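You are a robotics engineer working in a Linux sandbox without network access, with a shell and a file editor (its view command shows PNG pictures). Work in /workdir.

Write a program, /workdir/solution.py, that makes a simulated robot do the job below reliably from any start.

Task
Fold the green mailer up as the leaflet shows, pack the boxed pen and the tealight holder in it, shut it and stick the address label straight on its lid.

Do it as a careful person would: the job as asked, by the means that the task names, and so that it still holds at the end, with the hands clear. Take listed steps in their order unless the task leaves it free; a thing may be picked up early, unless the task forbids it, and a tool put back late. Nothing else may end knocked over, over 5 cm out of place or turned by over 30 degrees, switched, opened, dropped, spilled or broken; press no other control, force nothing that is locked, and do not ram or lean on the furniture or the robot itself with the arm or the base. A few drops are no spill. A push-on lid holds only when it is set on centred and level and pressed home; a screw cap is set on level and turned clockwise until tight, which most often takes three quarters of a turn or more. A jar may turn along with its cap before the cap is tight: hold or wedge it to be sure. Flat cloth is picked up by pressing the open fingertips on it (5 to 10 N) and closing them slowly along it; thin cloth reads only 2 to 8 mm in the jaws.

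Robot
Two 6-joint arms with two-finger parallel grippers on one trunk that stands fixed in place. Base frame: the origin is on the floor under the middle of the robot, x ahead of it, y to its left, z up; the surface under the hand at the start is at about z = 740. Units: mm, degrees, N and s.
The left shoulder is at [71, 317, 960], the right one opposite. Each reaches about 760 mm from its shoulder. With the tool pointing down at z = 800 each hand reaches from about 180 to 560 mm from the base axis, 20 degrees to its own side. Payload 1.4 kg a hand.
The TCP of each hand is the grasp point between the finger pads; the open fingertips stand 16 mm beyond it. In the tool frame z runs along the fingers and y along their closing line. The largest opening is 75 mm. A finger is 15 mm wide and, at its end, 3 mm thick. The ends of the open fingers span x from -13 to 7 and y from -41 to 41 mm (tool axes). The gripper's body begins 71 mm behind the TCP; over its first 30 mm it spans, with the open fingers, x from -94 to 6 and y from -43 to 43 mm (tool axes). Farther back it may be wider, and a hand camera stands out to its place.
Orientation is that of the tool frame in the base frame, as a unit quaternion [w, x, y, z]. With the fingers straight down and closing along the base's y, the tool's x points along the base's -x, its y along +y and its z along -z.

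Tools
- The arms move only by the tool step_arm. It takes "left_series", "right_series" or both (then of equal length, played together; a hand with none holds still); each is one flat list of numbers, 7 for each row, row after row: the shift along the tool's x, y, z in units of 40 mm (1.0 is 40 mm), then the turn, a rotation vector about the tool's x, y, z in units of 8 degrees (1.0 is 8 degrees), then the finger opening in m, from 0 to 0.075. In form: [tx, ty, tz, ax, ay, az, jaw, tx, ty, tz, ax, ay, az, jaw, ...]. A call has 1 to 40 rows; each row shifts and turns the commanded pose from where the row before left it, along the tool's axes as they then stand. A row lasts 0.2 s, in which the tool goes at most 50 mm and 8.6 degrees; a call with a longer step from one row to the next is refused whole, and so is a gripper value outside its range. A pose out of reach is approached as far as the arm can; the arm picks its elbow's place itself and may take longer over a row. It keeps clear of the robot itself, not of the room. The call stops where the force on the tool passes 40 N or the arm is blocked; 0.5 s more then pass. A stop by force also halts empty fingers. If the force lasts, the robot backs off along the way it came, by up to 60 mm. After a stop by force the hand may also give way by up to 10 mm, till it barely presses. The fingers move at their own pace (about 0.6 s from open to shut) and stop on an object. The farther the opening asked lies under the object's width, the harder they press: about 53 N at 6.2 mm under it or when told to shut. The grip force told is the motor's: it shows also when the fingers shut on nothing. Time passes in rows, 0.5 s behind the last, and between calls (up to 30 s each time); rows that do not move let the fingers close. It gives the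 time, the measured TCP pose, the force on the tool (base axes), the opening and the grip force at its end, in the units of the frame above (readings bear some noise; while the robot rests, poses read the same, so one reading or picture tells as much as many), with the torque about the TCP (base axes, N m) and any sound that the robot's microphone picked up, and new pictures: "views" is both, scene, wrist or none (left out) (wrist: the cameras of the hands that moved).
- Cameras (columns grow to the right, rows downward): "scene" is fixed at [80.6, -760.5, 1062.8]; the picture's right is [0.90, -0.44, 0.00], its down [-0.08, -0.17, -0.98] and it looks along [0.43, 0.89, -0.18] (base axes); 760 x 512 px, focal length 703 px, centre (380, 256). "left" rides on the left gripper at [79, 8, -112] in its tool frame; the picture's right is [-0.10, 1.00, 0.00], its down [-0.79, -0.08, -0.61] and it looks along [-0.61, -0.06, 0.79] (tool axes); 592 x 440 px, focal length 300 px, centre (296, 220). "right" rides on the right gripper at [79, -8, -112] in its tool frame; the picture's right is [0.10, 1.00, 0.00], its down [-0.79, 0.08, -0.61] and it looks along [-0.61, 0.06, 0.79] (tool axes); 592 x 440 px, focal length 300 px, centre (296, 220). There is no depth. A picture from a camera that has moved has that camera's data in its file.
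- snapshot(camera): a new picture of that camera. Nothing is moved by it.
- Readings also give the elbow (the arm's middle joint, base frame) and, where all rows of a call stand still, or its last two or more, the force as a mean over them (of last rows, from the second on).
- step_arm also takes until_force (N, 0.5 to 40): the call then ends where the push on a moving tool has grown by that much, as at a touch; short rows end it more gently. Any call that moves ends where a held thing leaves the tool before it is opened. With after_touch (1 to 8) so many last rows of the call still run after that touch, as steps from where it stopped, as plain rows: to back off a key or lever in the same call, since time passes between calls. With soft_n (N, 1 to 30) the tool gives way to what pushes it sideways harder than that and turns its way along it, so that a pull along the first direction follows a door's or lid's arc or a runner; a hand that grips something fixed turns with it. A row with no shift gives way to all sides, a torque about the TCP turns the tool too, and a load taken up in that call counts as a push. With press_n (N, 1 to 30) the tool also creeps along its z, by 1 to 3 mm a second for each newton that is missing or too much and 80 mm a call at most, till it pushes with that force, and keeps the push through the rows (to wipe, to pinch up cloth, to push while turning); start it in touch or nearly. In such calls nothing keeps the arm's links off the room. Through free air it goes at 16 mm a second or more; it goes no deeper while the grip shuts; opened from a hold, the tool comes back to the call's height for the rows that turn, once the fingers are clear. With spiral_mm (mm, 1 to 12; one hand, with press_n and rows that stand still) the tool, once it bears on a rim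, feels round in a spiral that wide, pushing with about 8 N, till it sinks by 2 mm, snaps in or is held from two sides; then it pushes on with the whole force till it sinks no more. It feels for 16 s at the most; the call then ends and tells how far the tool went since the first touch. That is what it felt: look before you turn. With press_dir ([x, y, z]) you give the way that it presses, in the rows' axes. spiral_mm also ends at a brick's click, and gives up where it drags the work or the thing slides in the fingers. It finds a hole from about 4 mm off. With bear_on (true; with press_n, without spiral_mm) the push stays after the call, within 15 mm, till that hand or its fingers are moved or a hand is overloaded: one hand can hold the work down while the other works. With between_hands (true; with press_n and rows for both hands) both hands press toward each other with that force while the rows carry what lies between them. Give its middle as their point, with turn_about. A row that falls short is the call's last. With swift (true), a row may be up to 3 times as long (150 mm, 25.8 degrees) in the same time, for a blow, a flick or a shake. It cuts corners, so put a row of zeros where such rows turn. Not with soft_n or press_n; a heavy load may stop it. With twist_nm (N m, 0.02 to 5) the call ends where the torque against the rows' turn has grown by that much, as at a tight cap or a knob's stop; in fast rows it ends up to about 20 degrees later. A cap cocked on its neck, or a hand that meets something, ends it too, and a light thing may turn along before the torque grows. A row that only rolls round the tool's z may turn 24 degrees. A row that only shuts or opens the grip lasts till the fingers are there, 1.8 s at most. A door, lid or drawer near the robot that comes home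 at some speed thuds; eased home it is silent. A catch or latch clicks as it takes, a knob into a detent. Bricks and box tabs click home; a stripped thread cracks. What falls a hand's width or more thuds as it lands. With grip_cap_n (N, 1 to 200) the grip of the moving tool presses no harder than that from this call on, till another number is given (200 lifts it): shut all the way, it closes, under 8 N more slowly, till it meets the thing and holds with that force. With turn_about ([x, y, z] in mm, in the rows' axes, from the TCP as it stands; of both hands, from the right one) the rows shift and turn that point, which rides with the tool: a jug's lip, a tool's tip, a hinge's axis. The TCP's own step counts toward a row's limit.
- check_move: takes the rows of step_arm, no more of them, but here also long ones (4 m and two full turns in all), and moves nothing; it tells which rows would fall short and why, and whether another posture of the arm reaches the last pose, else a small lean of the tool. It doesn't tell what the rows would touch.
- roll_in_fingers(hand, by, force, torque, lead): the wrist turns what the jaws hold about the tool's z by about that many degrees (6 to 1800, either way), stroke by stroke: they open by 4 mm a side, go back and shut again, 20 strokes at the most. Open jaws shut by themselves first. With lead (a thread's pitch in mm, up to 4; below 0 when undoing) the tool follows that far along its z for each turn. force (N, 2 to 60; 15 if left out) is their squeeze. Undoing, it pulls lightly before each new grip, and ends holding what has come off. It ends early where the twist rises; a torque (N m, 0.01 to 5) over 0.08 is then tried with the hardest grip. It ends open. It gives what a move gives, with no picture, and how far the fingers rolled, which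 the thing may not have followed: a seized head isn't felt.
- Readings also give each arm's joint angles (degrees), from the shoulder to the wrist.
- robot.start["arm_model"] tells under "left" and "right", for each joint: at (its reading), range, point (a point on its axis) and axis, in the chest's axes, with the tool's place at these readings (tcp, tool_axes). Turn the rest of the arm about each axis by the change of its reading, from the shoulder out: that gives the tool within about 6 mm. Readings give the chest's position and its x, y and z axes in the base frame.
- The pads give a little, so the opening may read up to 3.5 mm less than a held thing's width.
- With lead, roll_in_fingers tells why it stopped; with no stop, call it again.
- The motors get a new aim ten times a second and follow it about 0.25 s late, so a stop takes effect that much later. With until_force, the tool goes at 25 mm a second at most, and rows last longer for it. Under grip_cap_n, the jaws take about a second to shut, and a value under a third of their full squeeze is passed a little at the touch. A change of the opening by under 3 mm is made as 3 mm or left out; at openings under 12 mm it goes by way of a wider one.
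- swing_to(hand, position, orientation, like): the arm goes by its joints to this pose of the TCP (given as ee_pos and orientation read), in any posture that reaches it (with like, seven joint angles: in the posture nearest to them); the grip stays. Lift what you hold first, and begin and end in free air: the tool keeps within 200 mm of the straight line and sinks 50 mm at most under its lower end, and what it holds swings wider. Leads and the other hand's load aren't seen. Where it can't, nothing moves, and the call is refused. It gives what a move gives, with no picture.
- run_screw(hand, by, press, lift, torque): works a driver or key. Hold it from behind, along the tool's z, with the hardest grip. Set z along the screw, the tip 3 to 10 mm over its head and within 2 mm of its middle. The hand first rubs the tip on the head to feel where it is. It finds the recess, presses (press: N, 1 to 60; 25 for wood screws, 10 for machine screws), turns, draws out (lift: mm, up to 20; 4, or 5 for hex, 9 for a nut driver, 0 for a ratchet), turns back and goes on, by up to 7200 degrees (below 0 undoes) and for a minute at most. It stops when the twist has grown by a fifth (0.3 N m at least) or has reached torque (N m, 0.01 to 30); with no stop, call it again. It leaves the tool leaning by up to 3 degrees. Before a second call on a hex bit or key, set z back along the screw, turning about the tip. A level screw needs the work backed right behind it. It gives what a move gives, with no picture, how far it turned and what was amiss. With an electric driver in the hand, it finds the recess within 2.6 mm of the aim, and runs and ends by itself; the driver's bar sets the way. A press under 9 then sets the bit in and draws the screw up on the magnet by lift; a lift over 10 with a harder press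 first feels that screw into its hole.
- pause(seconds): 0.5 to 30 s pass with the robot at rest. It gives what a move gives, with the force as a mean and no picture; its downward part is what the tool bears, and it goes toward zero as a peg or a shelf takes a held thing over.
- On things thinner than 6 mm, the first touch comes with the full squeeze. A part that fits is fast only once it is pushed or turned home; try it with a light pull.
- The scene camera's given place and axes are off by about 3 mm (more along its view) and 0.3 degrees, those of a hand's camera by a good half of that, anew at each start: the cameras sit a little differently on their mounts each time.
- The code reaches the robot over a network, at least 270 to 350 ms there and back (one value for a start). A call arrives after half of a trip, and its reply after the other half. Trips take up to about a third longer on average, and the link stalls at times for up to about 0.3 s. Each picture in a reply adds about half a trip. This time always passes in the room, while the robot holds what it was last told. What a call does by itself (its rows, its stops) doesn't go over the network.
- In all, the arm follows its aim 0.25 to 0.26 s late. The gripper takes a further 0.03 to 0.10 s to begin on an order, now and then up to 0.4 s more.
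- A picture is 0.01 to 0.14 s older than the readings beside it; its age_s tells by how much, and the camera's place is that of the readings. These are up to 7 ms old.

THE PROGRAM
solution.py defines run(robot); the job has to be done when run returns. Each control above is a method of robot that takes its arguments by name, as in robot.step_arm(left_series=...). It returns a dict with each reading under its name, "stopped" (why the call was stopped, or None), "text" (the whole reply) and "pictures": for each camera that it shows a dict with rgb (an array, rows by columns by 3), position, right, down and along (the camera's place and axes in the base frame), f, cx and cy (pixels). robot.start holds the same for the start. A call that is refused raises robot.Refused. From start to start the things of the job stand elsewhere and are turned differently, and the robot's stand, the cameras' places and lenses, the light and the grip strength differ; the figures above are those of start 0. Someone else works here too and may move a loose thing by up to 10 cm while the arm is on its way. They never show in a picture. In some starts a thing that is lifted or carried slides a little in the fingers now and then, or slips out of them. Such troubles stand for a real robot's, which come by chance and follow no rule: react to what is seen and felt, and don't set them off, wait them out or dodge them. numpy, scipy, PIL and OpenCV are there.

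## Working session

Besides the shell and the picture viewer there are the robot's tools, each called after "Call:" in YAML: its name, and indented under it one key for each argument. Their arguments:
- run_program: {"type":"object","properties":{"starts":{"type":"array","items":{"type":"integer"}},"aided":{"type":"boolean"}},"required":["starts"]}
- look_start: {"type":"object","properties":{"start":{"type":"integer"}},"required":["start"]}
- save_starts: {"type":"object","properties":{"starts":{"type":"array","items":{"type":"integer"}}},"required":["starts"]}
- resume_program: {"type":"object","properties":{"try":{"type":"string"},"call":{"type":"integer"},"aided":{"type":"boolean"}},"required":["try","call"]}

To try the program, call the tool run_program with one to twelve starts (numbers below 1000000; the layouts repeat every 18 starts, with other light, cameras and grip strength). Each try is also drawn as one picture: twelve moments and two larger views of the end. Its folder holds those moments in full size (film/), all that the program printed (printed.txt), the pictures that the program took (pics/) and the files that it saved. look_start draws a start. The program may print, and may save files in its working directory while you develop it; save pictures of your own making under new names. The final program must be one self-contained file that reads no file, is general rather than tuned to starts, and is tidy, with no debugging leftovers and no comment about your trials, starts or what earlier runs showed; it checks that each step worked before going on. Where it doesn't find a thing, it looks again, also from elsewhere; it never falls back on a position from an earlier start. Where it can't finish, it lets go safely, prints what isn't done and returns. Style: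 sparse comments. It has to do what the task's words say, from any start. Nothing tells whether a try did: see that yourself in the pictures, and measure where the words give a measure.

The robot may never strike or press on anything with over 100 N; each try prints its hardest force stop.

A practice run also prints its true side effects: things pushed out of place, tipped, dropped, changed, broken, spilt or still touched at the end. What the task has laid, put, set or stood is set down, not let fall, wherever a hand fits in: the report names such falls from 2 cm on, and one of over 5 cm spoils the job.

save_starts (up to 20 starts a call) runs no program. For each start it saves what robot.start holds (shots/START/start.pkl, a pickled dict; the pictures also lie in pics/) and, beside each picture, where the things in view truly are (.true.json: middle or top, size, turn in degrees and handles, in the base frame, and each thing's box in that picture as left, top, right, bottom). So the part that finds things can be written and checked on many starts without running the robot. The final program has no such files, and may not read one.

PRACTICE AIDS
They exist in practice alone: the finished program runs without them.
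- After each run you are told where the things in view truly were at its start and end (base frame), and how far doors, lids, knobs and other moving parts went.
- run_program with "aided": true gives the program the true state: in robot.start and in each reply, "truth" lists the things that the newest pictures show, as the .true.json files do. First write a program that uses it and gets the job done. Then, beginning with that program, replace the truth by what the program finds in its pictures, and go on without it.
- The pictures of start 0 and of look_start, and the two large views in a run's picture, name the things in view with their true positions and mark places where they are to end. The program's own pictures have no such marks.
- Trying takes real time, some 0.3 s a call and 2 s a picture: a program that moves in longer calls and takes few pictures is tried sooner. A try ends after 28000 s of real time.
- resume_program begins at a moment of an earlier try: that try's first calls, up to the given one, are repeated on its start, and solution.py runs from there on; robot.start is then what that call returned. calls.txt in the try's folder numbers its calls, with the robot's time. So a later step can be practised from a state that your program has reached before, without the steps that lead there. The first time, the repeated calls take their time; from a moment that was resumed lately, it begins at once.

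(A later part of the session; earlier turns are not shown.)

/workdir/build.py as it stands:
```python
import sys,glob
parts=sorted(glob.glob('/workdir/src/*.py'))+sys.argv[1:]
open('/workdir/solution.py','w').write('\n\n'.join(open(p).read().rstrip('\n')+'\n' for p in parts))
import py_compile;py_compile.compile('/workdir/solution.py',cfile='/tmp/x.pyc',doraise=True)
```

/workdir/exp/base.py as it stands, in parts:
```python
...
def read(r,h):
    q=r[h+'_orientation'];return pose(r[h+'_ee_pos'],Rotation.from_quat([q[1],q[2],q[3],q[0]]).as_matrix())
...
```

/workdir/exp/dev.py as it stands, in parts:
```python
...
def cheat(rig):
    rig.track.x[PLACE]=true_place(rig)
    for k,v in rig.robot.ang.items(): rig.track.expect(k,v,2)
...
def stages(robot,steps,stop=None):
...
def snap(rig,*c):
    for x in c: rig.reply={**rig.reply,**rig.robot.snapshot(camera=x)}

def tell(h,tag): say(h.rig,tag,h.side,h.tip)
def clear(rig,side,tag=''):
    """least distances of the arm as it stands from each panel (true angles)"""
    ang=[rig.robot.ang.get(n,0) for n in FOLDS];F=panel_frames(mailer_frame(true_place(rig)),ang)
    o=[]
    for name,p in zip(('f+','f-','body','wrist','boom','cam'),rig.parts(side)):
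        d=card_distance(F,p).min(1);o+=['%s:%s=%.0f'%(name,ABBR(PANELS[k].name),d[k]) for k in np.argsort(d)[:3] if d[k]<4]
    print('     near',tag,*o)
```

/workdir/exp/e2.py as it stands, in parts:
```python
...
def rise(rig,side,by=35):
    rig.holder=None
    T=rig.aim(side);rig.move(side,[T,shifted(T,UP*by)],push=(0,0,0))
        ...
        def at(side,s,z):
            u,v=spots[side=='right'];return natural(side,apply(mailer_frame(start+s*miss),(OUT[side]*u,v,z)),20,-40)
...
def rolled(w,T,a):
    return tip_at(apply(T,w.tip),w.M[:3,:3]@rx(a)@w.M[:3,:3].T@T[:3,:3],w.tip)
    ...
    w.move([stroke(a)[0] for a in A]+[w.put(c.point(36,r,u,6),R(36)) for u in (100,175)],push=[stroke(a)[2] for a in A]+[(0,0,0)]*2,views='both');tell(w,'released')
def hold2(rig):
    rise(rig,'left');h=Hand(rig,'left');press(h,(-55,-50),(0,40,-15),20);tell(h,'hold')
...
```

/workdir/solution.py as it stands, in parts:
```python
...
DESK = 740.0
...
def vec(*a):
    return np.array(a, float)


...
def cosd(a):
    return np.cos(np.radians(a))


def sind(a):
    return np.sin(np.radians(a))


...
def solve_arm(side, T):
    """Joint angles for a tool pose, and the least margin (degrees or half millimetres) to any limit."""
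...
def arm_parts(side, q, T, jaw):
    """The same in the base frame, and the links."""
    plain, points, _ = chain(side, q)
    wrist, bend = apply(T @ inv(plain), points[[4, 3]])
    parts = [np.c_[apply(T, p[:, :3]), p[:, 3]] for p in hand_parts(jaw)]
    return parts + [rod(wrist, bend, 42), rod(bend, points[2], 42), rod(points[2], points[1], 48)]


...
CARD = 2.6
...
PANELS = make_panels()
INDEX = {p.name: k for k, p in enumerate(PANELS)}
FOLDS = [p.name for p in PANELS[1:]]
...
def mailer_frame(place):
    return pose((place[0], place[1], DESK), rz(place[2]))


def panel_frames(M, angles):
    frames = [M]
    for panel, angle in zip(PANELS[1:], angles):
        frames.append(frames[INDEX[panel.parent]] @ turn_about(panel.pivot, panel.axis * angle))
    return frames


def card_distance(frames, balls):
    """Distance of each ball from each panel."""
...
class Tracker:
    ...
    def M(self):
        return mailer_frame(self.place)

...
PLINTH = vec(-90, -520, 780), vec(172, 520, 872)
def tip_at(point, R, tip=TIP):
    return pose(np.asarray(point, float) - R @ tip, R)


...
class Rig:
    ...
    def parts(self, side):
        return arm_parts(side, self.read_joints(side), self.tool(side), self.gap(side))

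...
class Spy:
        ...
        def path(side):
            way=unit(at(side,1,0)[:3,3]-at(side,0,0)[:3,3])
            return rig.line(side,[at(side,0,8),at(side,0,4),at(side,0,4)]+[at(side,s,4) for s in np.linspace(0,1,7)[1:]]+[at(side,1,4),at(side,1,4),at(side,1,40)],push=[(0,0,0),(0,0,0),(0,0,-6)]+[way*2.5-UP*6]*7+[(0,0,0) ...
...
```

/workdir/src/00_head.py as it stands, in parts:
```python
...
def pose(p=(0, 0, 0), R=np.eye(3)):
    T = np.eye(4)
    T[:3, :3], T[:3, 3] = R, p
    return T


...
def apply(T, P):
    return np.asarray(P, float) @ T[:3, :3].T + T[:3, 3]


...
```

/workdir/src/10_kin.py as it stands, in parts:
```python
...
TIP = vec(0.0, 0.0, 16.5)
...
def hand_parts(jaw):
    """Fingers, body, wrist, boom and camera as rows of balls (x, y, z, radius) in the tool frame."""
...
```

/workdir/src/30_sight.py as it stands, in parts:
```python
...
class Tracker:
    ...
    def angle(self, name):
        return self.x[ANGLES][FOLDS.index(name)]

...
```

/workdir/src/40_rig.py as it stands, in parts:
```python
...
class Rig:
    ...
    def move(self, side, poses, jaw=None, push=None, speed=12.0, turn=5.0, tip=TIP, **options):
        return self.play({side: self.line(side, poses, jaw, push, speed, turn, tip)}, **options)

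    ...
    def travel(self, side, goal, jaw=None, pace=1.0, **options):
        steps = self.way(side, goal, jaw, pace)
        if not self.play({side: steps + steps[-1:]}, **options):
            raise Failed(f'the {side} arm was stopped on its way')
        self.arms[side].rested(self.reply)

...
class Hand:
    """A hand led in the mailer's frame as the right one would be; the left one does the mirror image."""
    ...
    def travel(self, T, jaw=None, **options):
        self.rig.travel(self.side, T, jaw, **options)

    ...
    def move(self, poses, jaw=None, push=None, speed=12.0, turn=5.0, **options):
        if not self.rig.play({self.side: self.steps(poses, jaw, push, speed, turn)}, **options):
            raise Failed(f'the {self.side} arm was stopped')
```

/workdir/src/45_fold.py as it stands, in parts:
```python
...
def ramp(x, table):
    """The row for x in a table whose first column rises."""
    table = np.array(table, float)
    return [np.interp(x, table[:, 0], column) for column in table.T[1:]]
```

```bash
cd /workdir && cat dry.py tmp/s4.py && cat src/30_sight.py
```

```text
"""dry.py [state-file-substring | x,y,yaw:stage] : runs solution.py's stages on a perfect, blind robot (reach check)."""
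import sys,pickle,glob,os,numpy as np
sys.path.insert(0,'/workdir');os.makedirs('/tmp/dry',exist_ok=True);os.chdir('/tmp/dry')
import solution as S
from solution import *
class Fake:
    Refused=RuntimeError
    def __init__(s,T,jaw,t):
        s.T=T;s.jaw=jaw;s.t=t;s.start=s.reply();s.low=99;s.rows=0
    def reply(s):
        r=dict(t=round(s.t,1),stopped=None,text='',pictures={})
        for h in SIDE:
            q=Rotation.from_matrix(s.T[h][:3,:3]).as_quat()
            r.update({h+'_ee_pos':list(s.T[h][:3,3].round(1)),h+'_orientation':[q[3],*q[:3]],h+'_finger_gap':s.jaw[h],h+'_wrist_force':[0,0,0],h+'_grasp_force':0})
        return r
    def step_arm(s,**k):
        for h in SIDE:
            A=np.reshape(k.get(h+'_series',[]),(-1,7))
            for r in A:
                if np.linalg.norm(r[:3])*40>50 or np.linalg.norm(r[3:6])*8>8.6: print('ROW TOO LONG',r)
                s.T[h]=s.T[h]@pose(r[:3]*40,rot(r[3:6]*8));s.jaw[h]=r[6]*1000;s.low=min(s.low,solve_arm(h,s.T[h])[1])
            s.t+=.2*len(A)
        s.t+=1;return s.reply()
    def snapshot(s,**k): return s.reply()
    def pause(s,**k): return s.reply()
def go(steps,place=None,first=None,angles={},quiet=False,state=None):
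    f=Fake({h:PARK[h].copy() for h in SIDE},{h:75. for h in SIDE},0.);spy=S.SPY=S.Spy(f);spy.ang={n:150 for n in FOLDS};rig=S.RIG=Rig(spy);rig.dry=True
    if place is not None: rig.track.x[PLACE]=place
    for k,v in angles.items(): rig.track.expect(k,v,2)
    names=[n for n,_ in steps];out=[]
    for n,fn in steps[names.index(first):]:
        f.low=99;t=f.t
        try: fn(rig);out.append('%s %.0f (%.0fs)'%(n,f.low,f.t-t))
        except Failed as e:
            import traceback;tb=[x for x in traceback.extract_tb(sys.exc_info()[2]) if x.name not in('go','line','steps','move','route','way','travel')]
            out.append('%s FAILED %s @%s:%d'%(n,e,tb[-1].name,tb[-1].lineno));break
    print(place,'; '.join(out))
for n in ('say','est','clear','tell','cheat','rep'): setattr(S,n,lambda *a,**k:None)
S.look=lambda rig,*a,**k:[]
if __name__=='__main__':
    for p in sys.argv[2:]: go(S.STEPS,eval(p),sys.argv[1],getattr(S,'DRY_ANGLES',{}))
import sys;sys.path.insert(0,'/workdir')
from solution import *
import itertools
def frames(**k): return panel_frames(np.eye(4),[k.get(n.replace(' ','_'),0) for n in FOLDS])
def Rwall(a,beta,eps,tau):
    # a=0 frame: u, r=+v, inner=+z. tool z points toward the tip.
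    R=rx(a)@ry(beta)@rz(eps)@rx(tau)
    return R@np.array([[0,0,-1],[1,0,0],[0,-1,0.]])
HP={g:hand_parts(g) for g in (10,20,35,55,75)}
def check(a,beta,eps,tau,g,u=88,r=55,place=(349,-9,-86)):
    R=Rwall(a,beta,eps,tau);tip=TIP+vec(0,g/2,0);behind=1.3+6*abs(sind(tau))
    p=vec(u,59+r*cosd(a)+behind*sind(a),1.3+r*sind(a)-behind*cosd(a));T=tip_at(p,R,tip)
    parts=[np.c_[apply(T,B[:,:3]),B[:,3]] for B in HP[g]];B=np.vstack(parts);F=frames(back=a)
    D=card_distance(F,B)
    wing=D[[INDEX[n] for n in('right wing','lid','tuck')]].min();desk=(B[:,2]-B[:,3]).min()-3
    lim=[]
    for k,s in ((0,1),(1,-1)):
        Q=apply(inv(F[INDEX['back']]),parts[k][:,:3]);du=Q[:,0]-94.8;ok=(du>12)&(np.hypot(du,Q[:,2])<57)&(Q[:,1]>62)&(Q[:,1]<128)
        e=atan2d(Q[:,2]-1.3+s*1.3,du)[ok];lim.append(e.max(initial=-60) if s>0 else e.min(initial=90))
    q,m=solve_arm('right',mailer_frame(place)@T)
    return wing,desk,lim[0],lim[1],m,q
if __name__=='__main__':
  for a in (40,45,60,75,90,110,130,155):
    res=[]
    for beta,eps,tau,g in itertools.product(range(-35,46,10),range(5,46,10),range(-30,61,15),(75,35) if a<70 else (10,20)):
        w,d,lo,hi,m,q=check(a,beta,eps,tau,g)
        if hi<lo+4 or (a>=88 and (hi>-3 or hi<-35)) or lo>40: continue
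        res.append((min(w,d,m-8),(beta,eps,tau,g),np.round([w,d,lo,hi,m]).astype(int),q.round().astype(int)))
    res.sort(key=lambda x:-x[0]);print(a)
    for x in res[:4]: print('   ',*x[1:])
# ---------------------------------------------------------------- pictures


class View:
    """A picture with the pose T of its camera."""

    def __init__(self, name, picture):
        self.name, self.f = name, picture['f']
        self.centre = vec(picture['cx'], picture['cy']) - 0.5
        axes = np.c_[picture['right'], picture['down'], picture['along']]
        self.given = self.T = pose(picture['position'], Rotation.from_matrix(axes).as_matrix())
        self.rgb = cv2.GaussianBlur(picture['rgb'].astype(np.float32), (0, 0), 0.7)
        r, g, b = cv2.split(self.rgb)
        self.excess = g - r
        self.green, self.yellow = (g - r) / (g + r + 20), (g - b) / (g + b + 20)
        self.clear = np.ones(g.shape, np.float32)

    def pixel(self, P, T=None):
        Q = apply(inv(self.T if T is None else T), P)
        return np.where(Q[..., 2:] > 15, Q[..., :2] / np.maximum(Q[..., 2:], 1) * self.f + self.centre, -1e4)

    def ray(self, px):
        px = (np.asarray(px, float) - self.centre) / self.f
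        return np.concatenate([px, np.ones(px.shape[:-1] + (1,))], -1) @ self.T[:3, :3].T

    def onto(self, px, z):
        ray, eye = self.ray(px), self.T[:3, 3]
        return eye + ray * (z - eye[2]) / np.minimum(ray[..., 2:], -1e-3)

    def hide(self, parts):
        """Marks where the robot is in the way."""
        for part in parts:
            Q = apply(inv(self.T), part[:, :3])
            ahead = Q[:, 2] > part[:, 3] + 12
            if ahead.sum() < 2:
                continue
            ring = np.array([(cosd(a), sind(a)) for a in range(0, 360, 45)])
            spread = (part[ahead, 3] + 2.5)[:, None, None] * ring
            px = (Q[ahead, None, :2] + spread) / Q[ahead, None, 2:] * self.f + self.centre
            cv2.fillConvexPoly(self.clear, cv2.convexHull(np.int32(np.clip(px.reshape(-1, 2), -5000, 5000))), 0.0)


def sample(image, px, blank=0.0):
    flat = np.float32(px).reshape(-1, 2)
    rows = np.zeros((-(-len(flat) // 1024) * 1024 or 1024, 2), np.float32)
    rows[:len(flat)] = flat
    out = cv2.remap(image, rows.reshape(-1, 1024, 2), None, cv2.INTER_LINEAR, borderValue=(blank,) * 3)
    return out.reshape((-1,) + image.shape[2:])[:len(flat)].reshape(np.shape(px)[:-1] + image.shape[2:])


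def across(view, P, along, T=None):
    """Where edge points show, and the picture's unit normal to the edge there."""
    px = view.pixel(P, T)
    t = view.pixel(P + along, T) - px
    return px, np.c_[t[:, 1], -t[:, 0]] / np.maximum(np.linalg.norm(t, axis=1), 1e-9)[:, None]


def nearest_peak(response, offsets, valid):
    """In each row, the place of the strong valid peak that lies nearest to the middle."""
    left, mid, right = response[:, :-2], response[:, 1:-1], response[:, 2:]
    peak = valid[:, 1:-1] & (mid >= left) & (mid > right)
    peak &= mid > 0.5 * np.where(peak, mid, 0).max(1, keepdims=True)
    k = np.where(peak, np.abs(offsets[1:-1]), np.inf).argmin(1)
    rows = np.arange(len(k))
    a, b, c = left[rows, k], mid[rows, k], right[rows, k]
    shift = np.clip(0.5 * (a - c) / np.minimum(a - 2 * b + c, -1e-6), -1, 1)
    return offsets[1:-1][k] + shift * (offsets[1] - offsets[0]), peak.any(1)


FINGER_OUTLINE = np.array([(-29.1, 0.8, -12.6), (-19.1, 0.1, -0.7), (-6.9, 0, 12.4), (-4.2, -0.1, 14.1),
                           (4.9, 0.2, 15.1), (6.2, 2.4, 14.2), (5.9, 7.5, -12.2), (6.3, 22.2, -48.1)])


def camera_mount(view, mount, jaw):
    """The camera's pose in the tool frame, from the outline of the open fingers."""
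    P, along = [], []
    for sign in (1, -1):
        line = (FINGER_OUTLINE + vec(0, jaw / 2, 0)) * vec(1, sign, 1)
        for a, b in zip(line[:-1], line[1:]):
            count = int(max(3, np.linalg.norm(b - a) / 2.5))
            P += [a + (b - a) * t for t in (np.arange(count) + 0.5) / count]
            along += [unit(b - a) * sign] * count
    P, along, light, x = np.array(P), np.array(along), view.rgb.mean(-1), np.zeros(6)

    def placed(x):
        return mount @ pose(x[:3], rot(x[3:]))

    for reach in (10, 4, 2, 2):
        px, n = across(view, P, along, placed(x))
        t = np.arange(-reach - 1.5, reach + 1.6, 0.5)
        profile = sample(light, px[:, None] + t[:, None] * n[:, None])
        rise = profile[:, 4:] - profile[:, :-4]
        shift, ok = nearest_peak(rise, t[2:-2], rise > 12)
        seen = px + shift[:, None] * n
        x = least_squares(lambda x: np.r_[2 * ((view.pixel(P, placed(x)) - seen) * n).sum(1)[ok], x[:3] / 1.5,
                                          x[3:] / 0.2], x, loss='soft_l1').x
    return placed(x), np.mean(ok & (np.abs(shift) < 0.6))


# ---------------------------------------------------------------- tracking the mailer

RIM = np.vstack([np.c_[p.rim, np.full(len(p.rim), k)] for k, p in enumerate(PANELS)])
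RIM_PANEL = RIM[:, 7].astype(int)
ERRORS = {'left': slice(0, 24), 'right': slice(24, 48), 'scene': slice(48, 54)}
PLACE, ANGLES = slice(54, 57), slice(57, 73)


class Outline:
    """The edges of the card that a view should show: steps from green to anything else, and cut edges on green."""

    def __init__(self, view, frames):
        F, eye = np.array(frames)[RIM_PANEL], view.T[:3, 3]
        P = np.einsum('nij,nj->ni', F[:, :3, :3], RIM[:, :3]) + F[:, :3, 3]
        out, face = np.einsum('nij,nj->ni', F[:, :3, :3], RIM[:, 3:6]), F[:, :3, 2]
        face = face * np.sign(((eye - P) * face).sum(1))[:, None]
        keep = sample(view.clear, view.pixel(P)) > 0.99
        P, out, face, cut, panel = P[keep], out[keep], face[keep], RIM[keep, 6] > 0, RIM_PANEL[keep]
        edge, along = P + face * CARD / 2, np.cross(out, face)
        px, n = across(view, edge, along)
        n *= np.sign(((view.pixel(edge + out) - px) * n).sum(1))[:, None]
        width = ((view.pixel(edge - face * CARD) - px) * n).sum(1)
        far = np.linalg.norm(edge - eye, axis=1)
        seen = (1 - card_hit(frames, eye, edge)) * far < 2

        def green_at(offset):
            return np.isfinite(card_hit(frames, eye, eye + view.ray(px + offset[:, None] * n)))

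        inner, outer = green_at(np.full(len(px), -3.0)), green_at(np.maximum(width, 0) + 3)
        step = seen & inner & ~outer & ~green_at(np.full(len(px), 1.5))
        line = seen & inner & outer & cut & (width > 1.0)
        keep = step | line
        self.P, self.n, self.line = np.where(line[:, None], P, edge)[keep], n[keep], line[keep]
        self.width, self.panel, self.scale = width[keep], panel[keep], view.f / far[keep]
        self.view, self.frames, self.px = view, frames, view.pixel(self.P)

    def slopes(self):
        """How far the edges move in the picture with the camera's pose, the mailer's place and the folds."""
        T, rad = self.view.T, np.pi / 180
        Q = apply(inv(T), self.P)
        g = np.c_[self.n, -(self.n * Q[:, :2]).sum(1) / Q[:, 2]] * self.view.f / Q[:, 2:]
        w = g @ T[:3, :3].T
        columns = [-g, np.cross(g, Q) * rad, w[:, :2], np.cross(self.P - self.frames[0][:3, 3], w)[:, 2:] * rad]
        for k in range(1, len(PANELS)):
            F = self.frames[k]
            turn = np.cross(self.P - apply(F, PANELS[k].pivot), w) @ (F[:3, :3] @ PANELS[k].axis)
            columns.append((turn * CARRIES[self.panel, k] * rad)[:, None])
        return np.hstack(columns)

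    def measure(self, reach):
        """How many pixels from its place each edge is seen, and whether it is seen."""
        view, most = self.view, np.ceil(np.max(reach, initial=2))
        t = np.arange(-most - 4.5, most + 4.6, 0.5)
        px = self.px[:, None] + t[:, None] * self.n[:, None]
        green, excess, clear = (sample(image, px) for image in (view.green, view.excess, view.clear))

        def at(profile, steps):
            return profile[:, 8 + steps:len(t) - 8 + steps]

        near = (np.abs(t[8:-8]) <= np.reshape(reach, (-1, 1))) & (at(clear, -6) > 0.99) & (at(clear, 6) > 0.99)
        fall = at(excess, -2) - at(excess, 2)
        step = nearest_peak(fall, t[8:-8], near & (at(green, -6) > 0.08) & (at(green, 5) < 0.04) & (fall > 5))
        wide = (self.width > 4)[:, None]
        rims = np.where(wide, np.minimum(at(excess, -8), at(excess, 8)), np.minimum(at(excess, -6), at(excess, 6)))
        dip = rims - (at(excess, -1) + at(excess, 1)) / 2
        line = nearest_peak(dip, t[8:-8], near & (rims > 9) & (dip > 0.45 * rims))
        return np.where(self.line, line[0], step[0]), np.where(self.line, line[1], step[1])


class Tracker:
    """Kalman filter over the errors of both arms and of the scene camera, the mailer's place and its folds."""

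    def __init__(self):
        self.x = np.zeros(73)
        self.P = np.diag(np.r_[ERROR_SPREAD, ERROR_SPREAD, 3, 3, 6, 0.3, 0.3, 0.3, 100, 100, 30, np.full(16, 0.3)] ** 2)
        self.mount = {}

    @property
    def place(self):
        return self.x[PLACE]

    @property
    def M(self):
        return mailer_frame(self.place)

    def error(self, side):
        return self.x[ERRORS[side]]

    def angle(self, name):
        return self.x[ANGLES][FOLDS.index(name)]

    def doubt(self, name):
        return np.sqrt(np.diag(self.P)[ANGLES][FOLDS.index(name)])

    def frames(self):
        return panel_frames(self.M, self.x[ANGLES])

    def expect(self, name, angle, doubt):
        k = ANGLES.start + FOLDS.index(name)
        self.P[k, :] = self.P[:, k] = 0
        self.x[k], self.P[k, k] = angle, doubt ** 2

    def loosen(self, shift, turn):
        self.P[PLACE, PLACE] += np.diag(vec(shift, shift, turn) ** 2)

    def camera(self, view, x=None):
        e = (self.x if x is None else x)[ERRORS[view.name]]
        if view.name == 'scene':
            return view.given @ pose(e[:3], rot(e[3:]))
        return true_pose(view.name, view.joints, e) @ self.mount[view.name]

    def fit(self, view, reaches=(30, 18, 10, 6, 3, 2, 2)):
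        """Takes in a picture if enough of the card's edges are found in it; gives the share found of each panel."""
        start = self.camera(view)
        H = np.zeros((25, 73))
        H[6:, 54:] = np.eye(19)
        for k in range(73)[ERRORS[view.name]]:
            D = inv(start) @ self.camera(view, self.x + 0.01 * np.eye(73)[k])
            H[:6, k] = np.r_[D[:3, 3], rotvec(D[:3, :3])] / 0.01
        wobble = 0.2 if view.name == 'scene' else 1.0
        S = H @ self.P @ H.T + np.diag(np.r_[np.full(3, 0.5 * wobble), np.full(3, 0.12 * wobble), np.full(19, 0.02)] ** 2)
        prior, y = np.linalg.inv(S), np.zeros(25)
        for most in reaches:
            view.T = start @ pose(y[:3], rot(y[3:6]))
            edges = Outline(view, panel_frames(mailer_frame(self.place + y[6:9]), self.x[ANGLES] + y[9:]))
            J = edges.slopes()
            miss, found = edges.measure(np.clip(3 * np.sqrt((J @ S * J).sum(1)), 2, most))
            step, noise = np.zeros(25), 0.5 + edges.scale * np.where(edges.line, 1.5, 1.0)
            for _ in range(4):
                weight = found / (1 + ((miss - J @ step) / (0.3 + most / 3)) ** 2) / noise ** 2
                A = prior + (J.T * weight) @ J
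                step = np.linalg.solve(A, J.T @ (weight * miss) - prior @ y)
            y += step
        view.T = start @ pose(y[:3], rot(y[3:6]))
        view.edges, view.good = edges, found & (np.abs(miss - J @ step) < 0.8 + 0.6 * edges.scale)
        view.share, view.surprise = view.good.sum() / (len(found) + 10), y @ prior @ y
        if view.share < 0.4:
            view.T = start
            return False
        gain = self.P @ H.T @ prior
        self.x += gain @ y
        self.P -= gain @ (S - np.linalg.inv(A)) @ gain.T
        self.P = (self.P + self.P.T) / 2
        return True

    def search(self, views, shift, turn):
        """Looks for the mailer, folded as it is believed to be, far round its last place."""
        frames = panel_frames(np.eye(4), self.x[ANGLES])
        F = np.array(frames)[RIM_PANEL]
        inner, outer = (np.einsum('nij,nj->ni', F[:, :3, :3], RIM[:, :3] + d * RIM[:, 3:6]) + F[:, :3, 3] for d in (-9, 12))
        place, tests = self.place.copy(), []
        for view in views:
            view.T = self.camera(view)
            card, wood = (view.green > 0.08) & (view.yellow > 0.03), (view.green < -0.05) & (view.yellow > 0.09)
            free = np.isinf(card_hit(frames, apply(inv(self.M), view.T[:3, 3]), outer))
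            tests.append((view, cv2.GaussianBlur((np.float32(card) - 0.7 * wood) * view.clear, (0, 0), 1.5),
                          np.vstack([inner[::5], outer[free][::3]]),
                          np.r_[np.ones(len(inner[::5])), -np.ones(len(outer[free][::3]))]))
        for reach, step, swing, notch in ((shift, 12, turn, 5), (12, 3, 6, 1.5)):
            offsets = np.c_[grid(*[np.arange(-reach, reach + 1, step)] * 2)]
            offsets, best = np.c_[offsets, np.zeros(len(offsets))], (-np.inf, place)
            for yaw in np.arange(-swing, swing + 0.1, notch):
                M = mailer_frame(place + vec(0, 0, yaw))
                score = sum(sample(image, view.pixel(apply(M, P) + offsets[:, None])) @ sign
                            for view, image, P, sign in tests)
                if score.max() > best[0]:
                    best = score.max(), place + offsets[score.argmax()] + vec(0, 0, yaw)
            place = best[1]
        self.P[PLACE, :] = self.P[:, PLACE] = 0
        self.x[PLACE] = place
        self.loosen(10, 3)
        return best[0]
```

View /workdir/tmp/leaf.png

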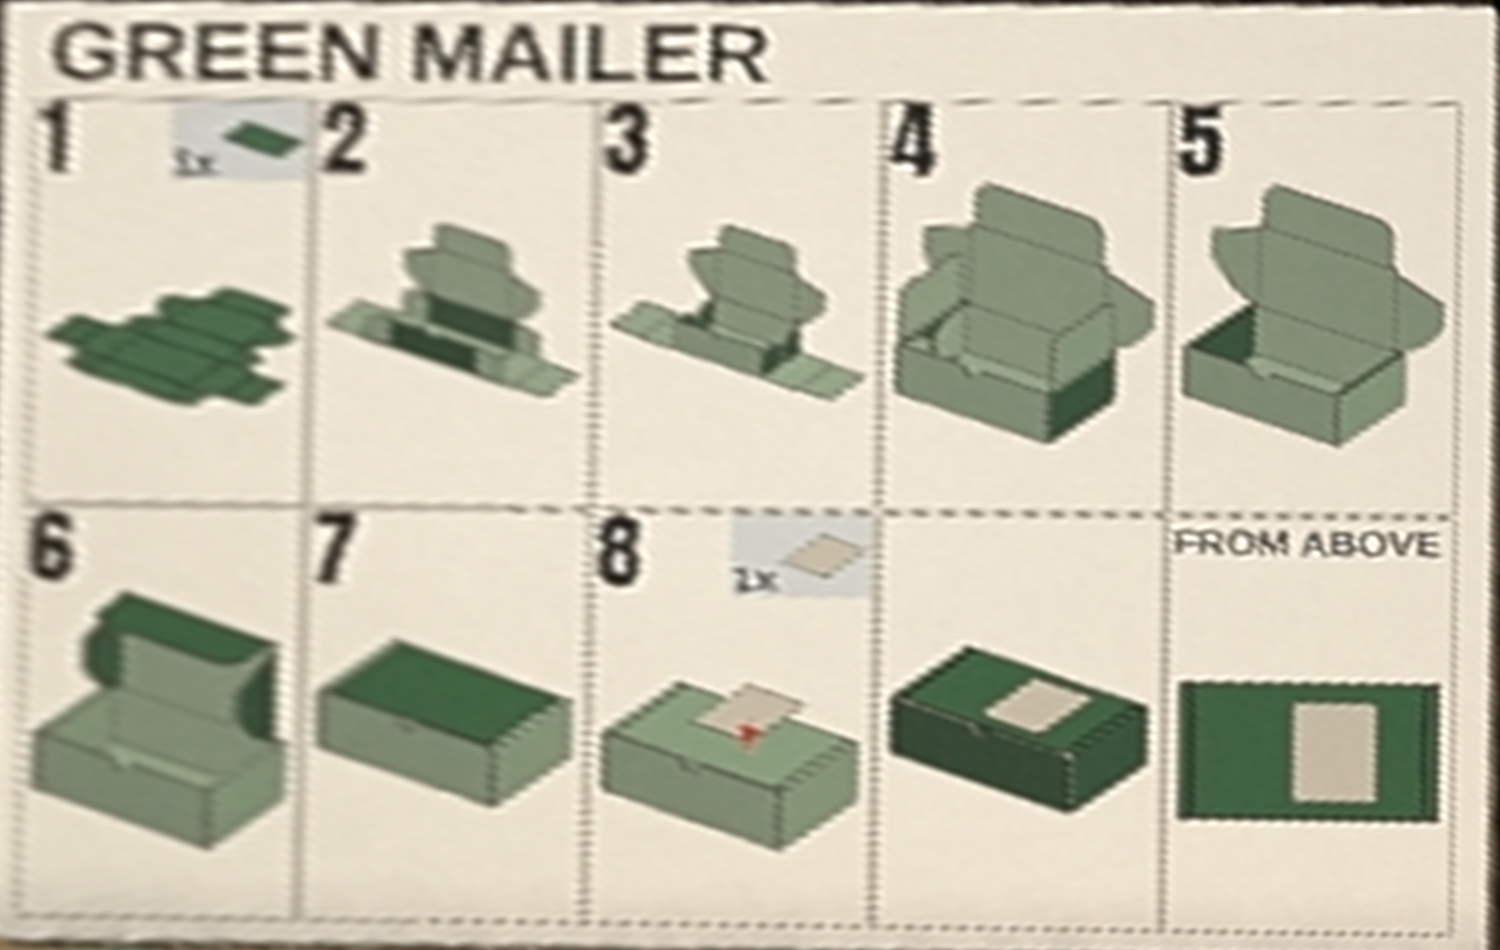

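```bash
cd /workdir && cat > tmp/s5.py <<'E'
import sys;sys.path.insert(0,'/workdir')
from solution import *
import itertools
def frames(**k): return panel_frames(np.eye(4),[k.get(n.replace(' ','_'),0) for n in FOLDS])
def grip(pu,pv,beta,opt):
    z=-vec(cosd(beta),np.sign(pv)*sind(beta),0);x=opt*vec(-sind(beta),np.sign(pv)*cosd(beta),0)
    return tip_at((pu,pv,CARD/2),np.c_[x,np.cross(z,x),z])
def check(wall,a,e,G,place,other={},panel=None):
    panel=panel or 'right %s ear'%wall
    F=frames(**{wall:a,'right_%s_ear'%wall:e},**other);M=mailer_frame(place);T=M@F[INDEX[panel]]@G
    q,m=solve_arm('right',T);parts=arm_parts('right',q,T,3);F=[M@f for f in F]
    B=np.vstack(parts[:-1]);D=card_distance(F,B);nf=len(parts[0])*2
    D[INDEX[panel],:nf]=99
    if panel!=wall: D[INDEX[wall],:nf]=99
    else: D[INDEX['right %s ear'%wall],:nf]=99
    desk=(B[:,2]-B[:,3]).min()-DESK-3
    pl=(np.linalg.norm(np.maximum(np.abs(B[:,:3]-(PLINTH[0]+PLINTH[1])/2)-(PLINTH[1]-PLINTH[0])/2,0),axis=1)-B[:,3]).min()
    return min(D.min(),desk,pl),m,q,PANELS[D.min(1).argmin()].name if D.min()<min(desk,pl) else 'desk' if desk<pl else 'plinth'
if __name__=='__main__':
  wall=sys.argv[1];place=eval(sys.argv[2]);s=1 if wall=='back' else -1;other=eval(sys.argv[3]) if len(sys.argv)>3 else {}
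  for opt in (1,-1):
   for beta,pv in ((15,105),(30,100),(45,100),(60,95),(75,95)):
    G=grip(103,s*pv,beta,opt);o=[]
    for a in (20,40,60,80,100,120,140,162):
        res=[]
        for e in range(-60,(61 if a<80 else 1),10):
            c,m,q,w=check(wall,a,e,G,place,other);res.append((min(c,m-5,12)-abs(e)/100,e,c,m,w,q))
        _,e,c,m,w,q=max(res,key=lambda x:x[0]);o.append('%d:e%d c%.0f m%.0f'%(a,e,c,m))
    print(opt,beta,' | '.join(o))
E
python3 tmp/s5.py back 349,-9,-90; echo; python3 tmp/s5.py front 380,-9,-90
```

```text
1 15 20:e10 c-31 m-7 | 40:e10 c-31 m-8 | 60:e10 c-29 m-8 | 80:e0 c-29 m13 | 100:e-30 c-18 m-3 | 120:e-40 c2 m15 | 140:e-40 c16 m39 | 162:e-30 c12 m32
1 30 20:e20 c3 m-12 | 40:e10 c-13 m6 | 60:e10 c-5 m5 | 80:e0 c-7 m26 | 100:e-30 c4 m23 | 120:e-30 c16 m39 | 140:e-30 c18 m41 | 162:e-40 c13 m37
1 45 20:e20 c11 m-14 | 40:e10 c5 m7 | 60:e10 c5 m8 | 80:e-20 c13 m22 | 100:e-20 c13 m46 | 120:e-20 c13 m47 | 140:e-20 c13 m31 | 162:e-50 c13 m27
1 60 20:e40 c-8 m-32 | 40:e20 c-5 m-3 | 60:e-10 c-5 m5 | 80:e-10 c-5 m30 | 100:e-10 c-5 m28 | 120:e-10 c-5 m27 | 140:e-10 c-5 m19 | 162:e-30 c-6 m3
1 75 20:e50 c-12 m-41 | 40:e30 c-13 m-19 | 60:e20 c-14 m-6 | 80:e-60 c-11 m4 | 100:e-60 c-11 m40 | 120:e-60 c-11 m57 | 140:e-60 c-11 m34 | 162:e-60 c-11 m17
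-1 15 20:e50 c13 m51 | 40:e50 c13 m55 | 60:e50 c13 m36 | 80:e0 c-23 m13 | 100:e-10 c-18 m7 | 120:e-10 c-11 m9 | 140:e-10 c-6 m9 | 162:e-10 c-8 m6
-1 30 20:e60 c8 m23 | 40:e60 c8 m60 | 60:e60 c8 m50 | 80:e0 c-3 m28 | 100:e0 c-3 m31 | 120:e0 c-3 m26 | 140:e-20 c-5 m11 | 162:e-30 c-4 m-1
-1 45 20:e60 c-7 m-11 | 40:e60 c-7 m32 | 60:e60 c-7 m65 | 80:e-20 c-11 m17 | 100:e-20 c-11 m22 | 120:e-20 c-11 m24 | 140:e-50 c-10 m-3 | 162:e-50 c-10 m-3
-1 60 20:e60 c-12 m-35 | 40:e60 c-12 m-1 | 60:e40 c-12 m36 | 80:e-40 c-12 m3 | 100:e-40 c-12 m9 | 120:e-40 c-12 m13 | 140:e-40 c-12 m14 | 162:e-60 c-12 m-3
-1 75 20:e60 c-35 m-58 | 40:e20 c-35 m-30 | 60:e0 c-35 m-4 | 80:e0 c-35 m36 | 100:e0 c-35 m58 | 120:e0 c-35 m37 | 140:e0 c-35 m22 | 162:e0 c-42 m-18

1 15 20:e60 c15 m42 | 40:e40 c19 m38 | 60:e60 c17 m17 | 80:e0 c-29 m13 | 100:e-10 c-25 m-8 | 120:e-10 c-29 m-8 | 140:e-10 c-31 m-8 | 162:e-10 c-31 m-8
1 30 20:e20 c-19 m10 | 40:e30 c15 m29 | 60:e30 c16 m39 | 80:e0 c-7 m24 | 100:e-10 c-3 m4 | 120:e-10 c-5 m4 | 140:e-10 c-13 m5 | 162:e-20 c2 m-13
1 45 20:e30 c-19 m1 | 40:e60 c12 m36 | 60:e10 c21 m19 | 80:e0 c22 m19 | 100:e0 c22 m20 | 120:e0 c10 m22 | 140:e-10 c9 m8 | 162:e-20 c10 m-4
1 60 20:e50 c-19 m3 | 40:e20 c-19 m4 | 60:e20 c27 m21 | 80:e0 c30 m12 | 100:e0 c30 m15 | 120:e0 c25 m18 | 140:e-10 c18 m8 | 162:e-20 c8 m-10
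1 75 20:e60 c-24 m5 | 40:e20 c-19 m2 | 60:e20 c24 m19 | 80:e0 c32 m5 | 100:e0 c32 m9 | 120:e0 c26 m14 | 140:e-10 c19 m1 | 162:e-40 c8 m-25
-1 15 20:e30 c-4 m-12 | 40:e10 c-6 m9 | 60:e10 c-11 m15 | 80:e0 c-23 m15 | 100:e-30 c-9 m6 | 120:e-30 c16 m24 | 140:e-20 c16 m24 | 162:e-30 c12 m31
-1 30 20:e60 c-9 m-6 | 40:e30 c7 m8 | 60:e20 c29 m17 | 80:e0 c13 m22 | 100:e0 c13 m28 | 120:e-10 c21 m29 | 140:e-10 c19 m26 | 162:e-40 c13 m40
-1 45 20:e60 c-28 m6 | 40:e50 c-1 m8 | 60:e20 c27 m18 | 80:e0 c34 m25 | 100:e0 c34 m43 | 120:e0 c28 m37 | 140:e-10 c20 m19 | 162:e-60 c14 m17
-1 60 20:e20 c-42 m-29 | 40:e40 c-11 m10 | 60:e20 c18 m19 | 80:e0 c30 m31 | 100:e0 c30 m55 | 120:e0 c25 m29 | 140:e-30 c22 m18 | 162:e-60 c3 m-13
-1 75 20:e0 c-42 m-12 | 40:e60 c-31 m17 | 60:e0 c24 m22 | 80:e0 c32 m41 | 100:e0 c32 m49 | 120:e0 c26 m21 | 140:e-60 c23 m1 | 162:e-60 c-23 m-34
```

```bash
cd /workdir && python3 - <<'E'
s=open('exp/e2.py').read()
i=s.index('def hold2');
s=s[:i]+'''def folded(panel,**folds):
    return panel_frames(np.eye(4),[folds.get(n.replace(' ','_'),0) for n in FOLDS])[INDEX[panel]]
def grip(pu,pv,beta,opt):
    z=-vec(cosd(beta),np.sign(pv)*sind(beta),0);x=opt*vec(-sind(beta),np.sign(pv)*cosd(beta),0)
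    return tip_at((pu,pv,CARD/2),np.c_[x,np.cross(z,x),z])
def put(w,T): return w.put(apply(T,TIP),T[:3,:3])
def step(w,poses,tag,jaw=None,push=None,**k):
    w.move(poses,jaw,push,**k);tell(w,tag)
def over(rig):
    cheat(rig);rise(rig,'left');h=Hand(rig,'left');h.move([h.at((200,-20,110),-20,15,-35)],speed=30)
    w=Hand(rig,'right');G=grip(102,101,41,1);a0=rig.track.angle('back');e0=rig.track.angle('right back ear')
    P=lambda a,e,back=0:put(w,folded('right back ear',back=a,right_back_ear=e)@G@pose((0,0,-back)))
    tw=lambda T,a:rolled(w,T,a)
    w.travel(tw(P(a0,e0,60),14),jaw=40)
    step(w,[tw(P(a0,e0),14)],'in',speed=8);clear(rig,'right');snap(rig,'scene')
    step(w,[tw(P(a0,e0),14),P(a0+12,10),P(a0+12,10)],'shut',jaw=[15,0,0],push=[(0,0,0),(0,0,-3),(0,0,-5)])
    T=[(50,10,5),(70,0,6),(85,-12,7),(100,-24,9),(120,-30,13),(140,-33,17),(162,-42,20)]
    for a in (65,80,92,105,120,135,150,162):
        e,F=ramp(a,T);step(w,[P(a,e)],'a=%d e=%d'%(a,e),push=(0,0,-F),speed=8)
    clear(rig,'right');snap(rig,'scene')
    A=(140,120,100,88)
    step(w,[P(a,ramp(a,T)[0]) for a in A],'back',push=[(0,0,-ramp(a,T)[1]/2) for a in A])
    step(w,[P(88,-12),P(88,-12),P(88,-12,60)],'off',jaw=[15,30,30],push=(0,0,0),views='both')
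STEPS=[('find',find_blank),('square',square),('lift',lift),('hold',hold),('fork',fork),('over',over)]
DRY_ANGLES={'back':41,'right back ear':15}
def run(robot): stages(robot,STEPS)
'''
open('exp/e2.py','w').write(s)
E
python3 build.py exp/dev.py exp/e2.py && python3 dry.py hold 349,-9,-86
```

```text
(349, -9, -86) hold 33 (6s); fork 19 (36s); over 4 (37s)
```

Call:
resume_program:
  try: "037_start3"
  call: 50
  aided: true

```text
start 3: the program ran to its end; ended at 181 s after 17 calls; force stops 0; side effects: none; picture: runs/038_start3/film.png
truly, at the start (base frame, mm): green mailer middle [384.0, -3.0, 741.0], turned -75.0 degrees; boxed pen middle [456.0, 402.0, 758.0], turned -58.0 degrees; green mailer inside top [387.0, -2.0, 743.0], turned -75.0 degrees; tealight holder middle [388.0, 339.0, 759.0], turned -60.0 degrees; address label middle [360.0, -433.0, 815.0], turned -111.0 degrees; green mailer right front ear middle [326.0, -144.0, 741.0], turned to -0.0 degrees (shut 90.0, open 0.0); green mailer front wall middle [294.0, -27.0, 741.0], turned to 0.0 degrees (shut 90.0, open 0.0); green mailer right outer wall middle [418.0, -131.0, 741.0], turned to -0.0 degrees (shut 90.0, open 0.0); green mailer left inner wall middle [330.0, 198.0, 741.0], turned to 0.0 degrees (shut 90.0, open 0.0); green mailer left wall top middle [339.0, 162.0, 741.0], turned to 0.0 degrees (shut 90.0, open 0.0); green mailer right wall top middle [428.0, -168.0, 741.0], turned to 0.0 degrees (shut 90.0, open 0.0); green mailer left outer wall middle [349.0, 126.0, 741.0], turned to -0.0 degrees (shut 90.0, open 0.0); green mailer right inner wall middle [437.0, -204.0, 741.0], turned to 0.0 degrees (shut 90.0, open 0.0); green mailer left back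 ear middle [441.0, 138.0, 741.0], turned to 0.0 degrees (shut 90.0, open 0.0); green mailer left front ear middle [263.0, 91.0, 741.0], turned to -0.0 degrees (shut 90.0, open 0.0); green mailer right back ear middle [504.0, -96.0, 741.0], turned to 0.0 degrees (shut 90.0, open 0.0)
truly, at the end (base frame, mm): green mailer middle [331.0, -18.0, 741.0], turned -76.0 degrees; boxed pen middle [456.0, 402.0, 758.0], turned -58.0 degrees; green mailer inside top [335.0, -17.0, 743.0], turned -76.0 degrees; tealight holder middle [388.0, 339.0, 759.0], turned -60.0 degrees; address label middle [360.0, -433.0, 815.0], turned -111.0 degrees; green mailer right lid wing middle [432.0, -109.0, 867.0], turned to -0.6 degrees (shut 90.0, open 0.0); green mailer right back ear middle [425.0, -119.0, 774.0], turned to -9.3 degrees (shut 90.0, open 0.0); green mailer left lid wing middle [378.0, 110.0, 867.0], turned to 0.0 degrees (shut 90.0, open 0.0); green mailer right wall top middle [371.0, -184.0, 742.0], turned to 0.3 degrees (shut 90.0, open 0.0); green mailer right outer wall middle [362.0, -147.0, 742.0], turned to 0.4 degrees (shut 90.0, open 0.0); green mailer right inner wall middle [380.0, -220.0, 742.0], turned to 0.0 degrees (shut 90.0, open 0.0); green mailer left inner wall middle [281.0, 184.0, 742.0], turned to -0.0 degrees (shut 90.0, open 0.0); green mailer left wall top middle [290.0, 148.0, 742.0], turned to 0.1 degrees (shut 90.0, open 0.0); green mailer left back ear middle [371.0, 116.0, 773.0], turned to -15.7 degrees (shut 90.0, open 0.0); green mailer left outer wall middle [299.0, 111.0, 742.0], turned to 0.0 degrees (shut 90.0, open 0.0); green mailer lid middle [405.0, 0.0, 867.0], turned to 0.8 degrees (shut 90.0, open 0.0)
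truly, parts that move: green mailer right front ear turns from 90 (shut) to 0 (open) degrees: -0 at the start, -0 to 0.6 on the way, 0.6 at the end; green mailer front wall turns from 90 (shut) to 0 (open) degrees: 0 at the start, 0 to 0 on the way, 0 at the end; green mailer right outer wall turns from 90 (shut) to 0 (open) degrees: -0 at the start, -0 to 3.9 on the way, 0.4 at the end; green mailer left inner wall turns from 90 (shut) to 0 (open) degrees: 0 at the start, 0 to 0 on the way, -0 at the end; green mailer left wall top turns from 90 (shut) to 0 (open) degrees: 0 at the start, 0 to 0.2 on the way, 0.1 at the end; green mailer right wall top turns from 90 (shut) to 0 (open) degrees: 0 at the start, 0 to 0.3 on the way, 0.3 at the end; green mailer left outer wall turns from 90 (shut) to 0 (open) degrees: -0 at the start, -0 to 0.1 on the way, 0 at the end; green mailer right inner wall turns from 90 (shut) to 0 (open) degrees: 0 at the start, -0.1 to 0 on the way, 0 at the end
resume 142.7_[3 off 0.5
54 in aim [101.7  89.3  30.4] got [101.4  88.1  29.4] F [ 1.   1.  -0.5] gap 40.0 dM [1. 0. 0.] Rbe=15 back=41
     near 
56 shut aim [101.9  83.2  35.7] got [101.9  83.9  33.8] F [-0.3 -2.1  4.8] gap 1.9 dM [-1. -2.  3.] Rbe=11 back=52
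57 a=65 e=2 aim [102.   76.5  39.5] got [101.8  77.5  37.7] F [1.1 7.  1.4] gap 1.9 dM [-1. -2.  3.] Rbe=5 back=64
58 a=80 e=-8 aim [101.9  67.3  42.5] got [100.2  67.   40.1] F [-0.6 -3.1  4.4] gap 1.9 dM [-3. -2.  3.] Rbe=-4 back=78
59 a=92 e=-17 aim [101.7  59.7  43.4] got [100.4  58.2  40.6] F [0.1 2.  3.2] gap 1.9 dM [-4. -2.  3.] Rbe=-13 back=90
60 a=105 e=-25 aim [101.3  51.1  42.7] got [100.2  46.6  39.9] F [0.7 4.8 4.6] gap 1.9 dM [-7. -1.  2.] Rbe=-22 back=103
61 a=120 e=-30 aim [101.   41.1  39.5] got [99.8 35.6 36.9] F [1.8 2.5 7.4] gap 1.9 dM [-7.  0.  1.] Rbe=-26 back=119
62 a=135 e=-32 aim [100.9  32.   33.7] got [100.   26.4  31. ] F [3.6 4.1 9.2] gap 2.2 dM [-7.  0.  1.] Rbe=-28 back=135
63 a=150 e=-37 aim [100.5  24.8  26.1] got [96.6 14.8 26.3] F [3.9 6.1 9.2] gap 2.2 dM [-12.   4.   0.] Rbe=-32 back=146
64 a=162 e=-42 aim [100.2  20.5  18.9] got [92.7 10.6 24.3] F [ 4.4  3.9 17.7] gap 3.0 dM [-17.   7.   2.] tilt 1 z 743.0 Lbe=-30 Rbe=-33 back=150
     near  f+:Rbe=-1 f+:back=2 f-:Rbe=1 f-:back=4
66 back aim [101.8  62.3  43.2] got [101.8  58.5  40.5] F [-1.3 -3.6  3.1] gap 1.9 dM [-19.  -9.  10.] tilt 4 z 750.0 Ro=3 Lbe=-15 Rbe=-4 back=87
67 off aim [146.1  72.7  82.2] got [145.9  72.8  83.2] F [ 0.9  6.6 -3. ] gap 29.6 dM [-18.  -9.  10.] Lbe=-15 Rbe=-9 back=87
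== over done: call 67 t 181
```

```bash
cd /workdir
cat > tmp/s6.py <<'E'
import sys;sys.path.insert(0,'/workdir');sys.path.insert(0,'/workdir/tmp')
from s5 import *
HP=hand_parts(3);nf=len(HP[0])*2;HB=np.vstack(HP)
def clearance(wall,a,e,G):
    ear='right %s ear'%wall;F=frames(**{wall:a,'right_%s_ear'%wall:e});T=F[INDEX[ear]]@G
    B=np.c_[apply(T,HB[:,:3]),HB[:,3]];D=card_distance(F,B);D[INDEX[ear],:nf]=99;D[INDEX[wall],:nf]=99
    return min(D.min(),(B[:,2]-B[:,3]).min()-3),T
def marg(T,place):
    T=mailer_frame(place)@T;q,m=solve_arm('right',T)
    B=np.vstack(arm_parts('right',q,T,3)[2:-1])
    pl=(np.linalg.norm(np.maximum(np.abs(B[:,:3]-(PLINTH[0]+PLINTH[1])/2)-(PLINTH[1]-PLINTH[0])/2,0),axis=1)-B[:,3]).min()
    return min(m,pl,(B[:,2]-B[:,3]).min()-DESK+5)
if __name__=='__main__':
  wall=sys.argv[1];s=1 if wall=='back' else -1;opt=-s;x=float(sys.argv[2])
  for pu,pv,beta in eval(sys.argv[3]):
    G=grip(pu,s*pv,beta,opt);o=[]
    for a in (0,30,60,88,105,125,150):
        res=[]
        for e in range(-50,(71 if a<95 else 1),10):
            c,T=clearance(wall,a,e,G)
            if c<-8: continue
            for yaw in (-120,-105,-90,-75,-60):
                m=marg(T,(x,0,yaw));res.append((min(c+8,m,20)-abs(e)/100-abs(yaw+90)/20,e,c,m,yaw))
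        if not res: o.append('%d:--'%a);continue
        _,e,c,m,yaw=max(res);o.append('%d:e%d c%.0f m%.0f y%d'%(a,e,c,m,yaw+90))
    print(pu,pv,beta,' | '.join(o))
E
python3 tmp/s6.py back 360 "[(130,110,25),(130,105,28),(125,110,22),(135,105,30),(135,110,22)]" & python3 tmp/s6.py front 420 "[(125,105,35),(125,105,45),(125,110,55),(130,110,40)]" > /tmp/f.txt; wait; cat /tmp/f.txt
```

```text
130 110 25 0:e40 c15 m23 y-15 | 30:e30 c14 m34 y0 | 60:e30 c14 m39 y0 | 88:e30 c14 m22 y0 | 105:e-30 c14 m32 y-30 | 125:e-40 c21 m26 y-30 | 150:e-50 c30 m18 y-30
130 105 28 0:e50 c21 m34 y-30 | 30:e40 c17 m38 y0 | 60:e40 c17 m50 y0 | 88:e40 c17 m22 y0 | 105:e-40 c17 m23 y-30 | 125:e-40 c17 m26 y-30 | 150:e-50 c26 m19 y-30
125 110 22 0:e40 c13 m23 y-15 | 30:e30 c13 m34 y0 | 60:e30 c13 m38 y0 | 88:e70 c9 m17 y15 | 105:e-30 c13 m29 y-30 | 125:e-40 c21 m27 y-30 | 150:e-50 c26 m19 y-30
135 105 30 0:e50 c24 m34 y-30 | 30:e40 c18 m33 y0 | 60:e40 c18 m51 y0 | 88:e40 c18 m22 y0 | 105:e-40 c18 m23 y-30 | 125:e-40 c18 m26 y-30 | 150:e-50 c27 m18 y-30
135 110 22 0:e40 c20 m30 y-15 | 30:e20 c16 m25 y0 | 60:e10 c13 m21 y0 | 88:e60 c8 m16 y15 | 105:e-20 c16 m21 y-15 | 125:e-20 c16 m24 y-15 | 150:e-50 c35 m19 y-30
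125 105 35 0:e40 c12 m25 y15 | 30:e30 c30 m21 y0 | 60:e20 c22 m33 y0 | 88:e10 c12 m28 y0 | 105:e-20 c18 m20 y15 | 125:e-30 c37 m18 y30 | 150:e-10 c-5 m3 y0
125 105 45 0:e50 c16 m34 y30 | 30:e60 c41 m24 y0 | 60:e0 c15 m20 y0 | 88:e0 c31 m24 y0 | 105:e0 c24 m25 y0 | 125:e0 c11 m19 y0 | 150:e-10 c7 m2 y0
125 110 55 0:e60 c9 m17 y30 | 30:e10 c20 m21 y15 | 60:e10 c41 m24 y0 | 88:e0 c46 m20 y0 | 105:e0 c43 m21 y0 | 125:e0 c32 m17 y0 | 150:e0 c-4 m4 y-15
130 110 40 0:e40 c15 m31 y30 | 30:e50 c45 m29 y0 | 60:e10 c23 m32 y0 | 88:e0 c26 m27 y0 | 105:e0 c19 m28 y0 | 125:e-20 c37 m16 y15 | 150:e-10 c4 m5 y0
```

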